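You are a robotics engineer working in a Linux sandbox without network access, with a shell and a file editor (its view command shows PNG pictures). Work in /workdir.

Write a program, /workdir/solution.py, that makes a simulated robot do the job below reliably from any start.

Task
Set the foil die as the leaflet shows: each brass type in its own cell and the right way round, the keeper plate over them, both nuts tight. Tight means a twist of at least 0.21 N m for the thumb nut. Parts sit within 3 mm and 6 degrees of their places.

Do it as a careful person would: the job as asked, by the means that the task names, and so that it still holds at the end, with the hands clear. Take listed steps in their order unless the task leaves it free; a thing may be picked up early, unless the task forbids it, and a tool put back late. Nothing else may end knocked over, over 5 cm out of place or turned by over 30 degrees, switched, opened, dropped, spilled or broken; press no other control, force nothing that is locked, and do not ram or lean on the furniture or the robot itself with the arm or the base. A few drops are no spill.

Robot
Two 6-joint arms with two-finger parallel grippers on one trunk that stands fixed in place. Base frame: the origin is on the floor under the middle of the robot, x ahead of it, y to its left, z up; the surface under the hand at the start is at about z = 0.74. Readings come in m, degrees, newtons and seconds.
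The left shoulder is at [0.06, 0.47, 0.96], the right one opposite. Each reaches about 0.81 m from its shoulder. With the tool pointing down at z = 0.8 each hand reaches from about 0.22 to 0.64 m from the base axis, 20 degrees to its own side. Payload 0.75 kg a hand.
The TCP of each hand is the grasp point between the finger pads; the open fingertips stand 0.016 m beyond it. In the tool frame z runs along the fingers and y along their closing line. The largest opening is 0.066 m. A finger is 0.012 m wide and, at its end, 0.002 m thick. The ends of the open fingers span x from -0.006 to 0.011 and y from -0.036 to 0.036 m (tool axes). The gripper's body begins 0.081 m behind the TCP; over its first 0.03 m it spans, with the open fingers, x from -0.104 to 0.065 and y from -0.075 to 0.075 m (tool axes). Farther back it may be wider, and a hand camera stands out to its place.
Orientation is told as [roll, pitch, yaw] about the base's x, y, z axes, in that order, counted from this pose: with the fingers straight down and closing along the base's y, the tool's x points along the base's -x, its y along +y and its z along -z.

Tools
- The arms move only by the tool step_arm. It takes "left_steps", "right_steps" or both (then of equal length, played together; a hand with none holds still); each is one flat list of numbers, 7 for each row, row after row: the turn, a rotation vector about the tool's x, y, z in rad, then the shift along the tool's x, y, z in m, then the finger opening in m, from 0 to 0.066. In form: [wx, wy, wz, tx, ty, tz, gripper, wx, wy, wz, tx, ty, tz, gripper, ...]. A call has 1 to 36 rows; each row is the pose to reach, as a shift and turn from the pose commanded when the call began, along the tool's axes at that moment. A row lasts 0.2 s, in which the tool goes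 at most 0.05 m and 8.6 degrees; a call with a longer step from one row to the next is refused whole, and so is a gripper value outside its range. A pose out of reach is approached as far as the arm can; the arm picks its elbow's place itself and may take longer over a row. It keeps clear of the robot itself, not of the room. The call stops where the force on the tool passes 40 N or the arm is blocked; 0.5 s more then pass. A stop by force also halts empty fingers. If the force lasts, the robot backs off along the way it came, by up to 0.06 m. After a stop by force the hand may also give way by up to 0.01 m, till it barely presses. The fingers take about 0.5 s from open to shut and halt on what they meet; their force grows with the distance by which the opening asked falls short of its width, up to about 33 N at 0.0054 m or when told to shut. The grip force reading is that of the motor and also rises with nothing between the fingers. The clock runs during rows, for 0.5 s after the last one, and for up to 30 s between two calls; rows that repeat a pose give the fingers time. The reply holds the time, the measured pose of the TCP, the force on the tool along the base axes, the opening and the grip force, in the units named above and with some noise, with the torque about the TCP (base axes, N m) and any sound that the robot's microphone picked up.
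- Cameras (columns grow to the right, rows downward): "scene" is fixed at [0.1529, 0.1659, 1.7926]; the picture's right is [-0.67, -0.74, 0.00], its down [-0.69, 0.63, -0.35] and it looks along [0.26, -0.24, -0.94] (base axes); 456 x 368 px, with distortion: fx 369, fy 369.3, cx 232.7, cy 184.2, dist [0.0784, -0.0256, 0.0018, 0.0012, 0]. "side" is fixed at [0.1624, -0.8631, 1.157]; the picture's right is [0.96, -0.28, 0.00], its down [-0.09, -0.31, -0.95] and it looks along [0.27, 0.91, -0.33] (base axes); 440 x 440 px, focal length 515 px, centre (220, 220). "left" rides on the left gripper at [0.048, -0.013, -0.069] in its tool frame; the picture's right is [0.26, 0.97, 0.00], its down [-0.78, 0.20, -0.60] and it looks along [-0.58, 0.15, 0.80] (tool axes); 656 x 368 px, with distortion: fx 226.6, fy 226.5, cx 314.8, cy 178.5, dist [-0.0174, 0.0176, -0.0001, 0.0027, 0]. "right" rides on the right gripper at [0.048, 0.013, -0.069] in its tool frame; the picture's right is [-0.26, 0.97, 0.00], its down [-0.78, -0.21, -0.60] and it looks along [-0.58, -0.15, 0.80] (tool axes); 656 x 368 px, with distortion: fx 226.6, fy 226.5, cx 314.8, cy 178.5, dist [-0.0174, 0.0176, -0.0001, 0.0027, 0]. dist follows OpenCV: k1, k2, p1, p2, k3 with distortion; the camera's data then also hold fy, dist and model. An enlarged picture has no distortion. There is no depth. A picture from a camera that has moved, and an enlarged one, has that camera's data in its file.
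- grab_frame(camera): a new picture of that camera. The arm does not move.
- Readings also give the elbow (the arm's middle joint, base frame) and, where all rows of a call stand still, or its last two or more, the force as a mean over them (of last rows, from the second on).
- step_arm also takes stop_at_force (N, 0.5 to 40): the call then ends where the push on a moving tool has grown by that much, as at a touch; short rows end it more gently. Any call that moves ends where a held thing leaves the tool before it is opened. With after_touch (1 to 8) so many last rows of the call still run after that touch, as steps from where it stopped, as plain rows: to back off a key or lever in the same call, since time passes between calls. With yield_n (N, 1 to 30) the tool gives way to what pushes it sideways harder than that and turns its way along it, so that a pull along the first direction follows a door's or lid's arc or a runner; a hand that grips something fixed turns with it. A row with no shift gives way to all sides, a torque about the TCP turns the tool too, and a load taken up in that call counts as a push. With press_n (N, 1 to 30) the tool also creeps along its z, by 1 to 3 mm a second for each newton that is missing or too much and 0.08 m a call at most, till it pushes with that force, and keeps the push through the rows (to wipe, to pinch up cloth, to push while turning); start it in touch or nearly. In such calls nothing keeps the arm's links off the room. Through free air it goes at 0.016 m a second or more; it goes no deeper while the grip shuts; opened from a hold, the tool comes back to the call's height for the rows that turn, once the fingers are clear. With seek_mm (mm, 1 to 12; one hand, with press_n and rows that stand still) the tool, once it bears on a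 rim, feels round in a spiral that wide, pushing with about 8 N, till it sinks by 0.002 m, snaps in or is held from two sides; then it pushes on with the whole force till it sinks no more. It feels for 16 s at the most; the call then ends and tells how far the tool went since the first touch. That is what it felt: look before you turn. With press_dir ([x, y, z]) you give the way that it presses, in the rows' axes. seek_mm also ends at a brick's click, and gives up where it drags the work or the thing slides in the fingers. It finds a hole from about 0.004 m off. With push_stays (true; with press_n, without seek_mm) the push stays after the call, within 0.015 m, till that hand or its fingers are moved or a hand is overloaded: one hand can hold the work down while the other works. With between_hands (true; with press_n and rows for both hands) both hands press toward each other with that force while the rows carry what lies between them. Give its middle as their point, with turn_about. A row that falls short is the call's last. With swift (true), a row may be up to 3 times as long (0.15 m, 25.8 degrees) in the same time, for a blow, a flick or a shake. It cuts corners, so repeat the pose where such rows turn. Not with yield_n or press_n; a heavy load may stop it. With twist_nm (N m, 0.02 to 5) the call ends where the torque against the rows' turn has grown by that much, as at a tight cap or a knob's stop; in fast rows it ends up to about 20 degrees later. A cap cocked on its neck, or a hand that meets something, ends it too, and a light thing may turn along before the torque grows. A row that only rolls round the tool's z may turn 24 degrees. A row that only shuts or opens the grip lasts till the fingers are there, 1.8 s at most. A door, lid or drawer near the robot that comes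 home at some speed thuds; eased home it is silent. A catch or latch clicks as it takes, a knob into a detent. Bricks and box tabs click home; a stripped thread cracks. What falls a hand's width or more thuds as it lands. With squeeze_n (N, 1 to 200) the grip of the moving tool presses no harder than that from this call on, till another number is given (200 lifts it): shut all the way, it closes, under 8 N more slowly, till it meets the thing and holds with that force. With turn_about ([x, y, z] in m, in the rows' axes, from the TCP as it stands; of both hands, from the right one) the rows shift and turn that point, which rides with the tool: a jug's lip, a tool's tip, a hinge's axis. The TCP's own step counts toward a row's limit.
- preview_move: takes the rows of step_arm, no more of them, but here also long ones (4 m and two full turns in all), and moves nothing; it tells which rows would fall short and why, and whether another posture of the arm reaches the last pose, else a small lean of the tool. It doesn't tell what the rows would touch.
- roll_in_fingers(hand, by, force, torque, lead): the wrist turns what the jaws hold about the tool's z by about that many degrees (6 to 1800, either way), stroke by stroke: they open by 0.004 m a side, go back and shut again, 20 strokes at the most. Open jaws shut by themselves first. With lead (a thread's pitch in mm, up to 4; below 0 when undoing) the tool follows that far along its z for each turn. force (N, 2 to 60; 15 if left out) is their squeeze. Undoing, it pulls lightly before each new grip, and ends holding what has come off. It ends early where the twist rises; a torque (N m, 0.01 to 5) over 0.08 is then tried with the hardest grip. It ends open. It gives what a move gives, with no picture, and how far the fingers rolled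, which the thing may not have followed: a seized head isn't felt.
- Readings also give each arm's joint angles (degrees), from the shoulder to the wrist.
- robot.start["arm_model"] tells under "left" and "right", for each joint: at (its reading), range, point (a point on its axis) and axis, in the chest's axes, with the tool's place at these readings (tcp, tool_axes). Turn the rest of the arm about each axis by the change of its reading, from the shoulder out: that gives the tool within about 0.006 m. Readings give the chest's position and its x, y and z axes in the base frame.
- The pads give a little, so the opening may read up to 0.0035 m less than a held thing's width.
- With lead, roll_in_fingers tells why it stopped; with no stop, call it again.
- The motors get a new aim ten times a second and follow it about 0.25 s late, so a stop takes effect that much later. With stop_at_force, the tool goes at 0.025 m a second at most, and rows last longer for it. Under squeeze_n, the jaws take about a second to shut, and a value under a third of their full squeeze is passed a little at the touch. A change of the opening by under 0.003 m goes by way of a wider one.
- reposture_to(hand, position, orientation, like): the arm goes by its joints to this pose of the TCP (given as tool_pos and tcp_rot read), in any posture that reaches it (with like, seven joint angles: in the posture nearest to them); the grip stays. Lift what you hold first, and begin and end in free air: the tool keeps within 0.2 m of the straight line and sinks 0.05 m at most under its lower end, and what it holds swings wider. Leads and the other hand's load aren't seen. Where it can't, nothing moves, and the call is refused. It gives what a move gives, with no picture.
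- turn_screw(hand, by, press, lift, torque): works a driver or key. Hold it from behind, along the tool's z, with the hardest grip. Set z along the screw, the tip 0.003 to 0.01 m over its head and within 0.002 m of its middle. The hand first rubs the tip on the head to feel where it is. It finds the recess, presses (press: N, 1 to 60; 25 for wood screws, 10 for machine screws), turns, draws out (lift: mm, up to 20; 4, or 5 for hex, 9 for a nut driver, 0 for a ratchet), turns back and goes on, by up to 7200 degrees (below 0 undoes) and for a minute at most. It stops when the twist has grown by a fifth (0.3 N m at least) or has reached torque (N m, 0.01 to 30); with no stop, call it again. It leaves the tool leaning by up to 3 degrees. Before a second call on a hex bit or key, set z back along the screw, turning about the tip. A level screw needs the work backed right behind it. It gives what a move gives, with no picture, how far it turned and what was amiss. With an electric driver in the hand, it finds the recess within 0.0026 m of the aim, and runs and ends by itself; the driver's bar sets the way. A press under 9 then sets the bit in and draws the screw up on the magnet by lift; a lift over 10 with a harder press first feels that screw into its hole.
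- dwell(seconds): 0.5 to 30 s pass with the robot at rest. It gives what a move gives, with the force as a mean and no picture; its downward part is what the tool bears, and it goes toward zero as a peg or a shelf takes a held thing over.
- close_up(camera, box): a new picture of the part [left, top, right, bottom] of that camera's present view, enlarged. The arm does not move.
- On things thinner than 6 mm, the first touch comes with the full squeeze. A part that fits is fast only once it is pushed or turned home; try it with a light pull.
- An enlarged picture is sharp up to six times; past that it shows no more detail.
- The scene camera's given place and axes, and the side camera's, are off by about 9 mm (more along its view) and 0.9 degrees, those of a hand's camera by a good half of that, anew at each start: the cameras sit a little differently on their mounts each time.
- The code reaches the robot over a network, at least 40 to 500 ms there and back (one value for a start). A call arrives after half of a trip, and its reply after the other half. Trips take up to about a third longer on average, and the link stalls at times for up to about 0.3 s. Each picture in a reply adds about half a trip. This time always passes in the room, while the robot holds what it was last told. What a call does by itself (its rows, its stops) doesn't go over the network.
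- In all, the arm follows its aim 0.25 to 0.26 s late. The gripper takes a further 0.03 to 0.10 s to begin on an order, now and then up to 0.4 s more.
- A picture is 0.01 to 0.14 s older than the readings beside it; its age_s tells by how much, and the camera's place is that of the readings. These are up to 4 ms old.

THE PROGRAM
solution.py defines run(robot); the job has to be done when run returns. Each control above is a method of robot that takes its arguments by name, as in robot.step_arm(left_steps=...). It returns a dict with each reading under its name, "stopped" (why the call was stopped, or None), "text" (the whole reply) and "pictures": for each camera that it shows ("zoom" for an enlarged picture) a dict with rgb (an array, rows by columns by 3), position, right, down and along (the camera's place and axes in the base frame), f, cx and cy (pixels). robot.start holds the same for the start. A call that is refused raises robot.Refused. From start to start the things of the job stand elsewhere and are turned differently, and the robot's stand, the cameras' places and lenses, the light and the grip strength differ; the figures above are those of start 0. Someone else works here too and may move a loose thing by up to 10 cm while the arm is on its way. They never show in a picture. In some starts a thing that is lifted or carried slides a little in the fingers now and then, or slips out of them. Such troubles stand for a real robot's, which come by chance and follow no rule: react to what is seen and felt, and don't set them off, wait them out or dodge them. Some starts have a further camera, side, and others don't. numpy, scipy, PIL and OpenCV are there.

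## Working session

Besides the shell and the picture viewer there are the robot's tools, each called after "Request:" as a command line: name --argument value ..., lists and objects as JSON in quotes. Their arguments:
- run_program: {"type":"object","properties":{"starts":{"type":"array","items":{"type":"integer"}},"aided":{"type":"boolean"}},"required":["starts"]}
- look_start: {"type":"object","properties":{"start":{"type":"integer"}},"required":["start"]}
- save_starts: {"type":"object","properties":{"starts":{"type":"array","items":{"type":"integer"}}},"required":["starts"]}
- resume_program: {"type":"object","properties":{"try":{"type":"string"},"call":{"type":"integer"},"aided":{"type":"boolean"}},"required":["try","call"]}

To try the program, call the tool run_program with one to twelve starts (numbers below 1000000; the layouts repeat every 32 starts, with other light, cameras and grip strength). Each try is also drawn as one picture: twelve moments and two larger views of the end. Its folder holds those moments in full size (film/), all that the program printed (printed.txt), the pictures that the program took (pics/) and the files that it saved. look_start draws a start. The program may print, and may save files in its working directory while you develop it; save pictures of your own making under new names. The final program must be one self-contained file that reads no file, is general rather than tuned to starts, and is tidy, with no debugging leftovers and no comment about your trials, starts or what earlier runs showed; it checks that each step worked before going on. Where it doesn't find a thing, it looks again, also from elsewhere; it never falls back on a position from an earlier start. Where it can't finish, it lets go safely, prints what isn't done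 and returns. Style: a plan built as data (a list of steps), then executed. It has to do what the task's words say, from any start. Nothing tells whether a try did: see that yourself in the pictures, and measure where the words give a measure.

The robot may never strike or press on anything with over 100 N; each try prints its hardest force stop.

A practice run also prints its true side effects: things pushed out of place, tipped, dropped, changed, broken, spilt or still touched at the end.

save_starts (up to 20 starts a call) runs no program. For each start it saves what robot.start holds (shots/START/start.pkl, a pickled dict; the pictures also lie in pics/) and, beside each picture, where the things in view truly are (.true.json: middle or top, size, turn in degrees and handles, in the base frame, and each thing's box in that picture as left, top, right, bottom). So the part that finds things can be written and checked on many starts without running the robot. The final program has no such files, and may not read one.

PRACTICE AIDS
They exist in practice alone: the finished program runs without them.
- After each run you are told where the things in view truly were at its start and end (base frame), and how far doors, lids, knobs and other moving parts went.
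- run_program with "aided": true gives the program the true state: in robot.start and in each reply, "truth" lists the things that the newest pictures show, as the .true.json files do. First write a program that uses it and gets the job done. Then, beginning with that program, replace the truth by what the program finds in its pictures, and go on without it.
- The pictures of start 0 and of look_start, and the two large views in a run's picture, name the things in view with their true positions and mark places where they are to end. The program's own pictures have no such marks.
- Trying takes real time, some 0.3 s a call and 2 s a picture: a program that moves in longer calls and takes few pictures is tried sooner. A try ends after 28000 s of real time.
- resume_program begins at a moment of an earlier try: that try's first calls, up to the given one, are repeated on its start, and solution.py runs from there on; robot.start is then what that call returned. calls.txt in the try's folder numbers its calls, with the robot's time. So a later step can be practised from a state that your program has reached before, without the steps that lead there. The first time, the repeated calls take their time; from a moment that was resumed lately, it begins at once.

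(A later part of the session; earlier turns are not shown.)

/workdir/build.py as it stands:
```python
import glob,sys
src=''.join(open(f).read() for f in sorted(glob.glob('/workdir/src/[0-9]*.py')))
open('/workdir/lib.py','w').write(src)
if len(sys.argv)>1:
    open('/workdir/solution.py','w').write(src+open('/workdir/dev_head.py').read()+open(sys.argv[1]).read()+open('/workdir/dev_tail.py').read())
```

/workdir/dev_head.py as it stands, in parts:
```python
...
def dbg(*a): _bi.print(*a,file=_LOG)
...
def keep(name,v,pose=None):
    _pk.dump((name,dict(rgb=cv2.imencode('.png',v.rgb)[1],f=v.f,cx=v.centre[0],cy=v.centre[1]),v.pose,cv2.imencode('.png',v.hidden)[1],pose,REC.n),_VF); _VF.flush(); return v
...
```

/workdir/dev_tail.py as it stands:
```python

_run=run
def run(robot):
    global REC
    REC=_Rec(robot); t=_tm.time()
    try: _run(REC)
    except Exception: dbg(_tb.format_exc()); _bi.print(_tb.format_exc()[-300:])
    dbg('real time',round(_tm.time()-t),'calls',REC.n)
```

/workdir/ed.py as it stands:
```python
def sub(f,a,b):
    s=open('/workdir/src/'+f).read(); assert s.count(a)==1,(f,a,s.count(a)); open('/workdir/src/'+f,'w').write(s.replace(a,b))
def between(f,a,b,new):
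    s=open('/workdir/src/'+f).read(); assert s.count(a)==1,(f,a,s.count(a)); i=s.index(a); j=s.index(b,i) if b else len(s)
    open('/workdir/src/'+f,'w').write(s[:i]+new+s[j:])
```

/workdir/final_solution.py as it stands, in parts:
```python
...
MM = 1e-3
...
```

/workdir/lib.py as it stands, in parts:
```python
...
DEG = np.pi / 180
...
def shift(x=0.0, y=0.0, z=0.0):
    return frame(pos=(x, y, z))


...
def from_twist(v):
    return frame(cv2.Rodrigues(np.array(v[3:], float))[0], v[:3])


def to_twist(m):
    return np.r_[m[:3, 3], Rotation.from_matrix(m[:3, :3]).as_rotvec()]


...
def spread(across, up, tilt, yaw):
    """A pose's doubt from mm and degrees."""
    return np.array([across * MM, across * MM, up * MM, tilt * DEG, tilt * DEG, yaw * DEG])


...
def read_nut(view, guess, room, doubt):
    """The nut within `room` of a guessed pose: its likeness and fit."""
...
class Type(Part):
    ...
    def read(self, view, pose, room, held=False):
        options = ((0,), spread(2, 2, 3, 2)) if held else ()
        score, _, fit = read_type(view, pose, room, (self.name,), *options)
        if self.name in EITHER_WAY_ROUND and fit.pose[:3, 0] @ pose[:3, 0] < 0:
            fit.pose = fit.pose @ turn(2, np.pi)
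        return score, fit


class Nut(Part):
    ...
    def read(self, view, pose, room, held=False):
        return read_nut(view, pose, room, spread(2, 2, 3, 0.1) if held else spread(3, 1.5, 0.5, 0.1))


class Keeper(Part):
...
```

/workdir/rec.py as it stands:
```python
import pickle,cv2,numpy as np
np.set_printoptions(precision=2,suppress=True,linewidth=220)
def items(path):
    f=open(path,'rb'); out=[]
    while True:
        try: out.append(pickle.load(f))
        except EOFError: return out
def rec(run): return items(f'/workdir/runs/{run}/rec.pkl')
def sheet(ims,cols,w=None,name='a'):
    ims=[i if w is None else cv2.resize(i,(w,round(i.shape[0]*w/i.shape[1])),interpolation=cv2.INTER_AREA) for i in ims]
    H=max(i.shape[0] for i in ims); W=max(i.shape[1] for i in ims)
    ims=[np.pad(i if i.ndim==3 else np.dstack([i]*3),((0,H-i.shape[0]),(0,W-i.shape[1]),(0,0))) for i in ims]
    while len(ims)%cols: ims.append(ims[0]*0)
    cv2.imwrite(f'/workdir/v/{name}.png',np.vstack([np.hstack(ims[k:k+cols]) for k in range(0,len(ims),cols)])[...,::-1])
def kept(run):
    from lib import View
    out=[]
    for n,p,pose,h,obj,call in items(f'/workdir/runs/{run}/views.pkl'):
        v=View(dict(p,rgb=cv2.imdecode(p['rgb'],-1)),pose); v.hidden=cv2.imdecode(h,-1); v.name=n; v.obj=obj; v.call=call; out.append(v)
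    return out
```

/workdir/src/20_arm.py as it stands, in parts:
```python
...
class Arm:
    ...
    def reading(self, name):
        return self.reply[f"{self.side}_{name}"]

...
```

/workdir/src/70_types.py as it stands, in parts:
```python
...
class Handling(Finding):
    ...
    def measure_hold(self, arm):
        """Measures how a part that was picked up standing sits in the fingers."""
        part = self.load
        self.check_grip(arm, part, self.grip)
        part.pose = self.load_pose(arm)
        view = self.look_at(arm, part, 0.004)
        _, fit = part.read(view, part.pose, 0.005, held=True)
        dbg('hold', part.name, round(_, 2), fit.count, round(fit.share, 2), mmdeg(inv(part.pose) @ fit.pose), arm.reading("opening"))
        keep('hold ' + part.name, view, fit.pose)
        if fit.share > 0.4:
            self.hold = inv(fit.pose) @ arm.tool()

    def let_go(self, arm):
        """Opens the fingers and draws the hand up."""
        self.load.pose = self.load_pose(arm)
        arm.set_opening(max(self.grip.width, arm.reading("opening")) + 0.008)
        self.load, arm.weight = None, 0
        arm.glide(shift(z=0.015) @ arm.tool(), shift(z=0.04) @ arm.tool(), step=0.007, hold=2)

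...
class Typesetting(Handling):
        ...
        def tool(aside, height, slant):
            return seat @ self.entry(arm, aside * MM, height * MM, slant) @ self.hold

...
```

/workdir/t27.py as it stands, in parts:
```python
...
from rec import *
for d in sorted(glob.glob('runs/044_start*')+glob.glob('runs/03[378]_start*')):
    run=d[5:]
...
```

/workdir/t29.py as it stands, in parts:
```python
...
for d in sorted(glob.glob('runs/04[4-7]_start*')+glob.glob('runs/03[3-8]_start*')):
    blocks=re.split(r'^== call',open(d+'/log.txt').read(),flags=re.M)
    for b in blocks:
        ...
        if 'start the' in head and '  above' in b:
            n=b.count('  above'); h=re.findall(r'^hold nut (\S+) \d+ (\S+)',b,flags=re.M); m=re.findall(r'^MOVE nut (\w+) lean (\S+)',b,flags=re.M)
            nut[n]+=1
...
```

View /workdir/v/a.png

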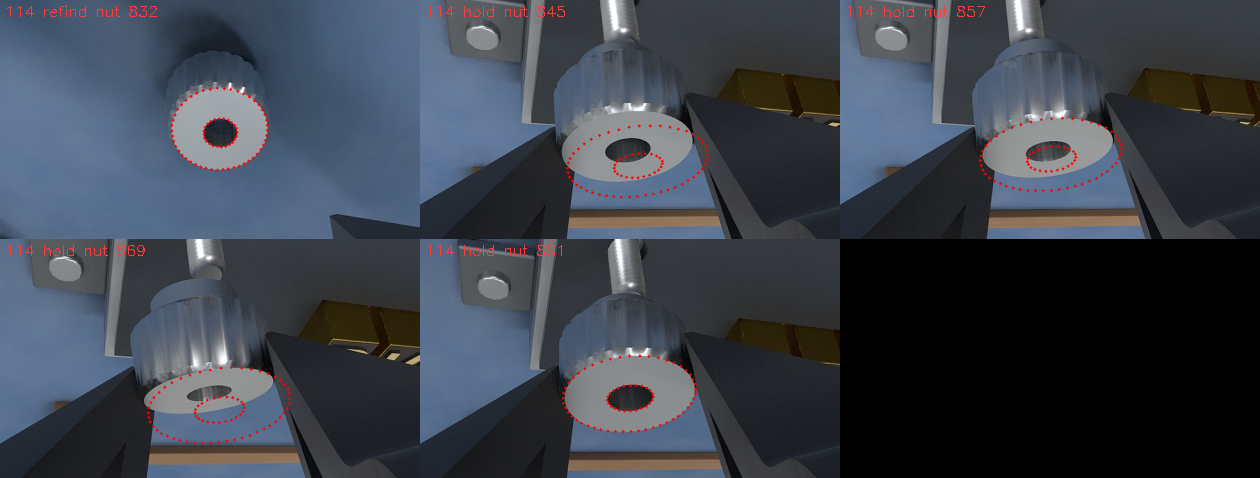

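```bash
cd /workdir && cat > t30.py <<'E'
import glob,re
from lib import *
from rec import *
def mmdeg(m): return (to_twist(m)*np.repeat([1000,1/DEG],3)).round(1)
for d in ['runs/047_start114']+sorted(glob.glob('runs/044_start*')+glob.glob('runs/03[37]_start10[367]')):
    run=d[5:]
    L=[l for l in open(d+'/log.txt') if l.startswith('hold nut ')]
    V=[v for v in kept(run) if v.name=='hold nut']
    for l,v in zip(L,V):
        delta=np.array(l[l.index('[')+1:l.index(']')].split(),float)*np.repeat([.001,DEG],3)
        guess=v.obj@inv(from_twist(delta))
        s,f=max((read_nut(v,guess@shift(z=z),.005,spread(2,2,5,.1)) for z in (0,-.003,.003,-.006)),key=lambda r:r[1].count)
        print(run,l[9:24],mmdeg(from_twist(delta))[:5],'->',round(s,2),f.count,round(f.share,2),mmdeg(inv(guess)@f.pose)[:5])
E
python3 build.py; python3 t30.py
```

```text
047_start114 0.35 9 0.13 [ 4 [ 4.3 -2.7  0.   0.6  0.4] -> 0.82 60 0.91 [-0.3 -1.  -6.4  0.7 -1.2]
047_start114 0.37 0 0.0 [-5. [-5.   1.5  0.   0.   0. ] -> 0.82 57 0.88 [-1.3 -0.9 -6.  -0.1 -0.1]
047_start114 0.4 0 0.0 [-5.  [-5.  1.  0.  0.  0.] -> 0.82 59 0.91 [-0.8 -1.2 -5.9 -0.1 -0.1]
047_start114 0.41 9 0.15 [-5 [-5.9  0.6 -0.9  0.6  0.2] -> 0.81 58 0.89 [-2.9 -1.  -5.6  0.1  5.9]
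047_start114 0.35 0 0.0 [-5. [-5.  1.  0.  0.  0.] -> 0.82 59 0.91 [-1.3 -1.1 -6.2 -0.2 -0.3]
047_start114 0.44 10 0.17 [- [-4.9  1.   1.2 -1.  -1.9] -> 0.56 10 0.16 [-4.7  0.7 -4.4  4.   6.8]
047_start114 0.5 0 0.0 [-5.  [-5.  1.  0.  0.  0.] -> 0.8 57 0.88 [-0.8 -0.9 -4.9 -0.1 -0.6]
047_start114 0.66 47 0.72 [  [ 0.1 -0.8 -3.5  0.3 -4. ] -> 0.77 56 0.86 [ 1.5 -1.  -4.1  0.2 -4.8]
047_start114 0.4 0 0.0 [ 0.1 [ 0.1  0.  -0.2 -0.4 -0.2] -> 0.42 8 0.12 [ 3.9 -1.5 -2.7 -0.1 -0.2]
033_start103 0.83 67 0.97 [  [ 0.1  0.5 -0.   0.1 -0.2] -> 0.82 67 0.97 [ 0.1  0.5 -0.   0.1 -0.2]
033_start103 0.84 38 0.6 [-1 [-1.  -0.3 -0.4  0.3  0. ] -> 0.84 46 0.73 [-1.4 -0.2 -0.1  0.5  0.4]
033_start106 0.84 50 0.75 [- [-1.2  1.1  0.   0.3  0.4] -> 0.84 52 0.78 [-1.2  1.1 -0.   0.3  0.4]
033_start106 0.67 56 0.82 [- [-1.4  0.3  0.1  1.   5.6] -> 0.67 60 0.88 [-1.4  0.3  0.1  1.   5.6]
033_start106 0.85 41 0.62 [  [ 0.3  0.1  0.1 -0.2  0.3] -> 0.85 44 0.67 [ 0.   0.1  0.3 -0.2  0.6]
033_start107 0.84 61 0.92 [  [ 0.5  0.6  0.2 -0.1  0.1] -> 0.5 59 0.89 [ 1.   0.6  0.  -0.1 -0. ]
033_start107 0.85 58 0.89 [- [-0.5  0.2  0.1  0.5  1. ] -> 0.85 58 0.89 [-0.6  0.2  0.1  0.5  1. ]
033_start107 0.86 38 0.58 [- [-0.3  0.7  0.2  0.2  0.6] -> 0.8 39 0.59 [ 0.3  0.6 -0.2 -0.1 -0.3]
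037_start103 0.55 53 0.74 [  [ 0.1  0.5 -0.1 -0.1  0. ] -> 0.56 52 0.72 [ 0.1  0.5 -0.1 -0.1  0. ]
037_start103 0.79 61 0.85 [  [ 0.3 -0.   0.3  0.  -0.1] -> 0.79 62 0.86 [ 0.3  0.   0.3 -0.  -0.1]
037_start103 0.77 46 0.72 [  [ 2.1  0.8  3.2  0.1 -0.6] -> 0.82 50 0.78 [ 1.7  0.9  3.5  0.2 -0.2]
044_start114 0.85 58 0.89 [- [-0.4 -0.2 -0.  -0.5  0.2] -> 0.85 56 0.86 [-0.4 -0.2  0.  -0.5  0.2]
044_start114 0.81 46 0.71 [- [-0.7 -1.3 -1.8  1.1  0.5] -> 0.75 46 0.7 [ 0.4 -1.7 -2.8  0.2 -0.1]
044_start115 0.75 37 0.56 [- [-0.3 -0.  -0.3 -0.1  0.1] -> 0.75 42 0.64 [-0.4  0.  -0.3 -0.   0.2]
044_start115 0.68 48 0.73 [- [-0.8 -0.2 -0.4 -0.2  2.1] -> 0.68 50 0.76 [-0.9 -0.2 -0.4 -0.2  2.1]
044_start115 0.69 43 0.65 [- [-0.4  0.1 -0.2 -0.5  2.1] -> 0.69 45 0.68 [-0.3  0.1 -0.2 -0.5  2.1]
044_start115 0.81 45 0.7 [ 0 [ 0.2  0.1 -0.3  0.2  0. ] -> 0.78 43 0.66 [ 0.5  0.  -0.5  0.  -0.3]
044_start117 0.82 56 0.86 [- [-0.7 -0.5 -0.5 -0.1  0.6] -> 0.82 54 0.83 [-0.7 -0.5 -0.5 -0.1  0.6]
044_start117 0.85 50 0.77 [  [ 0.  -0.8  0.1 -0.2 -0.2] -> 0.84 50 0.77 [ 0.1 -0.8  0.  -0.3 -0.3]
044_start118 0.86 60 0.9 [ 0 [ 0.7 -1.2  2.3 -0.5  0.2] -> 0.86 62 0.93 [ 0.7 -1.2  2.3 -0.5  0.2]
044_start118 0.68 48 0.74 [- [-0.2 -0.5  0.6 -0.2  0.2] -> 0.69 52 0.8 [-0.4 -0.5  0.8 -0.2  0.4]
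044_start118 0.86 46 0.73 [- [-1.1 -0.6 -0.8 -0.1  0.4] -> 0.7 49 0.77 [-0.4 -0.7 -1.3 -0.2 -0.3]
044_start120 0.77 54 0.83 [- [-0.1  0.  -0.5  0.1  0.5] -> 0.74 54 0.83 [ 0.2  0.1 -0.7  0.2  0.2]
044_start120 0.77 52 0.81 [- [-0.2 -1.1 -0.2 -0.5  0. ] -> 0.74 56 0.88 [-0.3 -1.2 -0.1 -0.6  0.2]
044_start120 0.85 56 0.86 [  [0.8 0.6 0.4 0.  0. ] -> 0.84 55 0.85 [ 0.7  0.6  0.5 -0.   0.2]
044_start121 0.7 49 0.74 [ 0 [ 0.1 -0.9  0.3 -0.3  0. ] -> 0.7 53 0.8 [-0.1 -0.9  0.4 -0.3  0.2]
044_start121 0.85 44 0.69 [- [-0.6 -1.6  0.3 -0.6 -0.7] -> 0.85 44 0.69 [-0.6 -1.7  0.2 -0.9 -0.2]
```

```bash
cd /workdir && cat > t30.py <<'E'
import glob,re
from lib import *
from rec import *
def mmdeg(m): return (to_twist(m)*np.repeat([1000,1/DEG],3)).round(1)
n=0
for d in ['runs/047_start114']+sorted(glob.glob('runs/044_start*')+glob.glob('runs/03[378]_start*')):
    run=d[5:]
    L=[l for l in open(d+'/log.txt') if l.startswith('hold ')]
    V=[v for v in kept(run) if v.name.startswith('hold ')]
    if len(L)!=len(V): print('skip',run); continue
    for l,v in zip(L,V):
        name=l.split()[1]; part=Nut(name,(0,0)) if name=='nut' else Keeper(name,(0,0)) if name=='keeper' else Type(name,(0,0))
        delta=np.array(l[l.index('[')+1:l.index(']')].split(),float)*np.repeat([.001,DEG],3)
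        guess=v.obj@inv(from_twist(delta)); n+=1
        R=[(z,*part.read(v,guess@shift(z=-z),.005,held=True)) for z in (0,.003,-.003,.006,.009)]
        z,s,f=max(R,key=lambda r:r[2].count*(1-60*abs(r[0])))
        if z or f.share<.45: print(run,v.call,name,round(R[0][1],2),R[0][2].count,round(R[0][2].share,2),mmdeg(inv(guess)@R[0][2].pose)[:5],'->',z*1000,round(s,2),f.count,round(f.share,2),mmdeg(inv(guess)@f.pose)[:5])
print(n)
E
python3 t30.py
```

```text
047_start114 839 nut 0.35 8 0.12 [ 4.5 -1.5 -0.4  2.9  1.9] -> 3.0 0.73 51 0.77 [-0.7 -1.  -6.2  0.7 -0.9]
047_start114 845 nut 0.37 0 0.0 [-5.   1.5  0.   0.   0. ] -> 3.0 0.72 54 0.83 [-1.6 -0.8 -5.8 -0.1  0. ]
047_start114 851 nut 0.4 0 0.0 [-5.  1.  0. -0. -0.] -> 3.0 0.77 50 0.78 [-1.3 -1.1 -5.6 -0.1  0.2]
047_start114 857 nut 0.4 10 0.17 [-6.4  0.5  0.8 -0.3 -2.8] -> 6.0 0.81 57 0.88 [-2.9 -1.  -5.6  0.1  5.8]
047_start114 863 nut 0.35 0 0.0 [-5.  1.  0.  0. -0.] -> 3.0 0.7 54 0.83 [-1.6 -1.1 -6.  -0.2 -0.1]
047_start114 869 nut 0.44 7 0.12 [-5.4  0.4  1.2 -1.3 -1.7] -> 3.0 0.56 9 0.15 [-4.9 -0.8 -3.1 -0.6  3.5]
047_start114 875 nut 0.5 0 0.0 [-5.  1.  0. -0.  0.] -> 3.0 0.82 55 0.85 [-1.2 -0.8 -4.7 -0.1 -0.3]
047_start114 881 nut 0.66 45 0.69 [ 0.2 -0.8 -3.5  0.4 -4. ] -> 3.0 0.77 56 0.86 [ 1.4 -1.  -4.1  0.2 -4.8]
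047_start114 887 nut 0.4 0 0.0 [-0.7  0.   0.3 -0.   0.3] -> -3.0 0.41 10 0.14 [ 4.6  0.5  3.9  0.3 -1.3]
033_start102 456 N 0.83 82 0.45 [-1.  -0.3  0.4 -0.7 -0.4] -> 0 0.83 82 0.45 [-1.  -0.3  0.4 -0.7 -0.4]
033_start102 464 N 0.79 78 0.43 [-0.4  0.4 -0.1  0.2  0.5] -> 0 0.79 78 0.43 [-0.4  0.4 -0.1  0.2  0.5]
033_start102 493 diamond 0.65 60 0.42 [-1.9 -1.7  1.4 -1.9  1.5] -> -3.0 0.63 78 0.55 [-1.6 -2.2  1.9 -2.   0.7]
033_start104 142 I 0.82 58 0.47 [-1.5 -3.7  2.2 -0.7  1.4] -> -3.0 0.83 82 0.66 [ 0.1 -3.   3.   0.2  0.3]
033_start105 173 S 0.89 83 0.51 [ 0.6  0.3  0.6 -0.5 -0.3] -> -3.0 0.89 123 0.77 [ 0.5  0.1  0.7 -0.7 -0.4]
033_start106 282 8 0.62 70 0.43 [-0.4  1.3  0.   0.   0.2] -> 0 0.62 70 0.43 [-0.4  1.3  0.   0.   0.2]
033_start106 313 o 0.62 57 0.44 [ 1.   0.6  0.8  0.7 -0.2] -> 0 0.62 57 0.44 [ 1.   0.6  0.8  0.7 -0.2]
033_start106 329 N 0.81 75 0.41 [-0.5  0.7  0.2  0.3 -0.1] -> 0 0.81 75 0.41 [-0.5  0.7  0.2  0.3 -0.1]
033_start107 144 I 0.79 56 0.44 [-0.5  0.1  0.1  0.7  0.1] -> 0 0.79 56 0.44 [-0.5  0.1  0.1  0.7  0.1]
033_start107 175 R 0.78 69 0.42 [-1.4  0.6  0.4 -0.1  0.3] -> 0 0.78 69 0.42 [-1.4  0.6  0.4 -0.1  0.3]
033_start107 345 8 0.69 64 0.4 [ 0.3  0.6 -0.3 -0.3  0.2] -> 0 0.69 64 0.4 [ 0.3  0.6 -0.3 -0.3  0.2]
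033_start107 375 o 0.67 50 0.38 [-0.7  0.1  0.3  0.   0.4] -> 0 0.67 50 0.38 [-0.7  0.1  0.3  0.   0.4]
033_start107 390 N 0.83 71 0.39 [-0.4  0.6 -0.1  0.3 -0. ] -> 0 0.83 71 0.39 [-0.4  0.6 -0.1  0.3 -0. ]
033_start107 450 keeper 0.9 92 0.45 [ 0.4  0.3 -0.1 -0.1  0.5] -> 0 0.9 92 0.45 [ 0.4  0.3 -0.1 -0.1  0.5]
033_start98 200 C 0.76 61 0.42 [-1.  -1.5  0.1 -0.1 -0.1] -> 0 0.76 61 0.42 [-1.  -1.5  0.1 -0.1 -0.1]
037_start98 123 I 0.95 66 0.5 [-0.3 -0.7 -3.4 -0.1  0.2] -> 3.0 0.95 102 0.78 [-0.3 -1.8 -3.5 -2.   0.3]
038_start108 123 I 0.91 73 0.59 [-0.2  0.   0.4  0.1  0. ] -> -3.0 0.91 99 0.8 [-0.2 -0.   0.6  0.3 -0. ]
038_start108 135 I 0.84 49 0.39 [ 0.5 -0.2  0.3  0.2 -0.1] -> 3.0 0.85 61 0.48 [ 0.8  0.2 -0.3 -0.1 -0.6]
038_start108 812 nut 0.45 9 0.13 [ 4.7  0.1  0.5 -0.3 -1.2] -> -3.0 0.56 20 0.28 [1.6 0.3 2.6 0.1 4.6]
038_start108 818 nut 0.43 0 0.0 [ 5.1  0.2 -0.4 -0.9  0.4] -> -3.0 0.47 22 0.31 [2.1 0.7 1.7 1.5 7. ]
038_start108 823 nut 0.37 6 0.09 [ 4.9  0.1 -0.1 -0.7 -0.3] -> -3.0 0.45 20 0.29 [2.  0.4 2.  1.2 7.4]
038_start108 829 nut 0.41 0 0.0 [ 5.2  0.1 -0.4 -0.1  0.6] -> -3.0 0.45 11 0.16 [1.  0.7 2.2 3.6 5.1]
038_start108 833 nut 0.36 8 0.12 [ 4.5  0.7  0.1 -3.1 -0.3] -> 0 0.36 8 0.12 [ 4.5  0.7  0.1 -3.1 -0.3]
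038_start108 838 nut 0.42 10 0.15 [ 4.4  0.1 -0.2 -0.3 -0.4] -> 0 0.42 10 0.15 [ 4.4  0.1 -0.2 -0.3 -0.4]
038_start108 844 nut 0.38 11 0.17 [ 3.8  0.3  0.3 -0.7 -2.8] -> 0 0.38 11 0.17 [ 3.8  0.3  0.3 -0.7 -2.8]
038_start108 849 nut 0.34 11 0.17 [ 4.4 -0.2  0.2 -1.3 -2.5] -> 0 0.34 11 0.17 [ 4.4 -0.2  0.2 -1.3 -2.5]
038_start108 853 nut 0.41 10 0.14 [ 4.9 -0.6 -0.1  0.3  1.5] -> 0 0.41 10 0.14 [ 4.9 -0.6 -0.1  0.3  1.5]
038_start108 857 nut 0.37 9 0.13 [ 4.5 -0.3 -0.  -1.5 -1.9] -> 0 0.37 9 0.13 [ 4.5 -0.3 -0.  -1.5 -1.9]
038_start109 130 I 0.91 68 0.52 [ 1.8 -0.5  0.4  0.5 -0.8] -> -3.0 0.91 97 0.75 [ 0.5 -0.9  0.8  0.  -0.2]
038_start111 502 o 0.79 56 0.44 [-0.3  0.3  0.1  0.3  0.1] -> 0 0.79 56 0.44 [-0.3  0.3  0.1  0.3  0.1]
038_start112 188 I 0.77 48 0.37 [ 0.7  0.1  1.1  0.6 -0.5] -> 0 0.77 48 0.37 [ 0.7  0.1  1.1  0.6 -0.5]
038_start113 103 R 0.88 71 0.43 [ 1.6  0.4  0.3  0.1 -0.4] -> 0 0.88 71 0.43 [ 1.6  0.4  0.3  0.1 -0.4]
038_start113 119 I 0.75 42 0.34 [-0.  -0.6  0.4 -0.4 -0.4] -> 3.0 0.76 54 0.43 [ 0.  -0.6  0.3 -0.3 -0.4]
038_start113 552 8 0.72 70 0.45 [ 1.1 -0.8 -0.5  0.1 -0.2] -> 0 0.72 70 0.45 [ 1.1 -0.8 -0.5  0.1 -0.2]
038_start113 560 8 0.72 65 0.41 [ 0.7  0.2  0.1 -0.1 -0.2] -> 0 0.72 65 0.41 [ 0.7  0.2  0.1 -0.1 -0.2]
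521
```

```bash
cd /workdir && cat > p1.py <<'E'
from ed import *
between('70_types.py','        _, fit = part.read(view, part.pose, 0.005, held=True)','    def let_go','''        fits = {slid: part.read(view, part.pose @ shift(z=-slid * MM), 0.005, held=True)[1] for slid in (0, 3, -3, 6, 9)}
        fit = fits[max(fits, key=lambda slid: fits[slid].count * (1 - 0.06 * abs(slid)))]
        dbg('hold', part.name, 0, fit.count, round(fit.share, 2), mmdeg(inv(part.pose) @ fit.pose), arm.reading("opening"))
        keep('hold ' + part.name, view, fit.pose)
        if fit.share > 0.33:
            self.hold = inv(fit.pose) @ arm.tool()

''')
sub('70_types.py','"""Measures how a part that was picked up standing sits in the fingers."""','"""Measures how a part that was picked up standing sits in the fingers; it may have slid there."""')
sub('70_types.py','''        fits = {slid: part.read(view, part.pose @ shift(z=-slid * MM), 0.005, held=True)[1] for slid in (0, 3, -3, 6, 9)}
        fit = fits[max(fits, key=lambda slid: fits[slid].count * (1 - 0.06 * abs(slid)))]
''','''        fits = {z: part.read(view, part.pose @ shift(z=z * MM), 0.005, held=True)[1] for z in (0, 3, -3, -6, -9)}
        fit = fits[max(fits, key=lambda z: fits[z].count * (1 - 0.06 * abs(z)))]
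''')
E
python3 p1.py; python3 final.py | grep -v 'unused arg'; grep -h -E "not where it was|not in the (left|right) hand|does not|do not|not seen|not found" runs/0[2-4]*_start*/printed.txt | sed 's/set the [A-Za-z0-9]* in cell [0-9]*/set/; s/the [A-Zo8] \|the diamond /the T /' | sort | uniq -c | sort -rn | head -30; grep -l "not where it was" runs/0[2-4]*_start*/printed.txt | while read f; do echo $f $(grep -m1 "not where" $f); done | head -40
```

```text
undefined []
2070 lines
     19 lay the keeper: the keeper is not where it was
     16 set: the T is not where it was
     13 lay the keeper: the keeper is not found
     10 set a type the T is not found
      7 tighten the right nut: the nut is not seen on its stud
      4 tighten the right nut the nut is not seen on its stud
      4 lay the keeper the keeper is not where it was
      2 start the left nut: the nut is not where it was
      1 tighten the left nut the nut is not seen on its stud
      1 start the right nut: the nut is not where it was
      1 start the right nut: the nut is not seen on its stud
      1 start the left nut: the nut is not in the left hand
      1 start the left nut: the fingers do not get round the nut
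      1 set: the T is not in the left hand
      1 set: the T does not sit in its cell
      1 set a type the T is not in the right hand
      1 set a type does not go in
      1 lay the keeper: the keeper does not come into reach
runs/024_start101/printed.txt lay the keeper the keeper is not where it was
runs/032_start100/printed.txt lay the keeper: the keeper is not where it was
runs/032_start101/printed.txt lay the keeper: the keeper is not where it was
runs/032_start98/printed.txt lay the keeper: the keeper is not where it was
runs/032_start99/printed.txt lay the keeper: the keeper is not where it was
runs/033_start103/printed.txt set the I in cell 6: the I is not where it was
runs/033_start104/printed.txt set the I in cell 6: the I is not where it was
runs/033_start99/printed.txt set the M in cell 5: the M is not where it was
runs/037_start98/printed.txt set the I in cell 6: the I is not where it was
runs/038_start109/printed.txt set the I in cell 6: the I is not where it was
runs/038_start110/printed.txt start the right nut: the nut is not where it was
runs/038_start111/printed.txt set the R in cell 7: the R is not where it was
runs/038_start113/printed.txt start the left nut: the nut is not where it was
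runs/039_start112/printed.txt set the C in cell 4: the C is not where it was
runs/044_start119/printed.txt set the M in cell 5: the M is not where it was
runs/044_start120/printed.txt set the R in cell 7: the R is not where it was
runs/044_start121/printed.txt set the C in cell 4: the C is not where it was
```

```bash
cd /workdir && python3 build.py whole.py && rm -rf src_047 && cp -r src src_047 && python3 -c "import ast;ast.parse(open('solution.py').read())" && df -h /workdir | tail -1 && du -sh runs
```

```text
/dev/vda        252G  6.8G   75G   9% /
5.3G	runs
```

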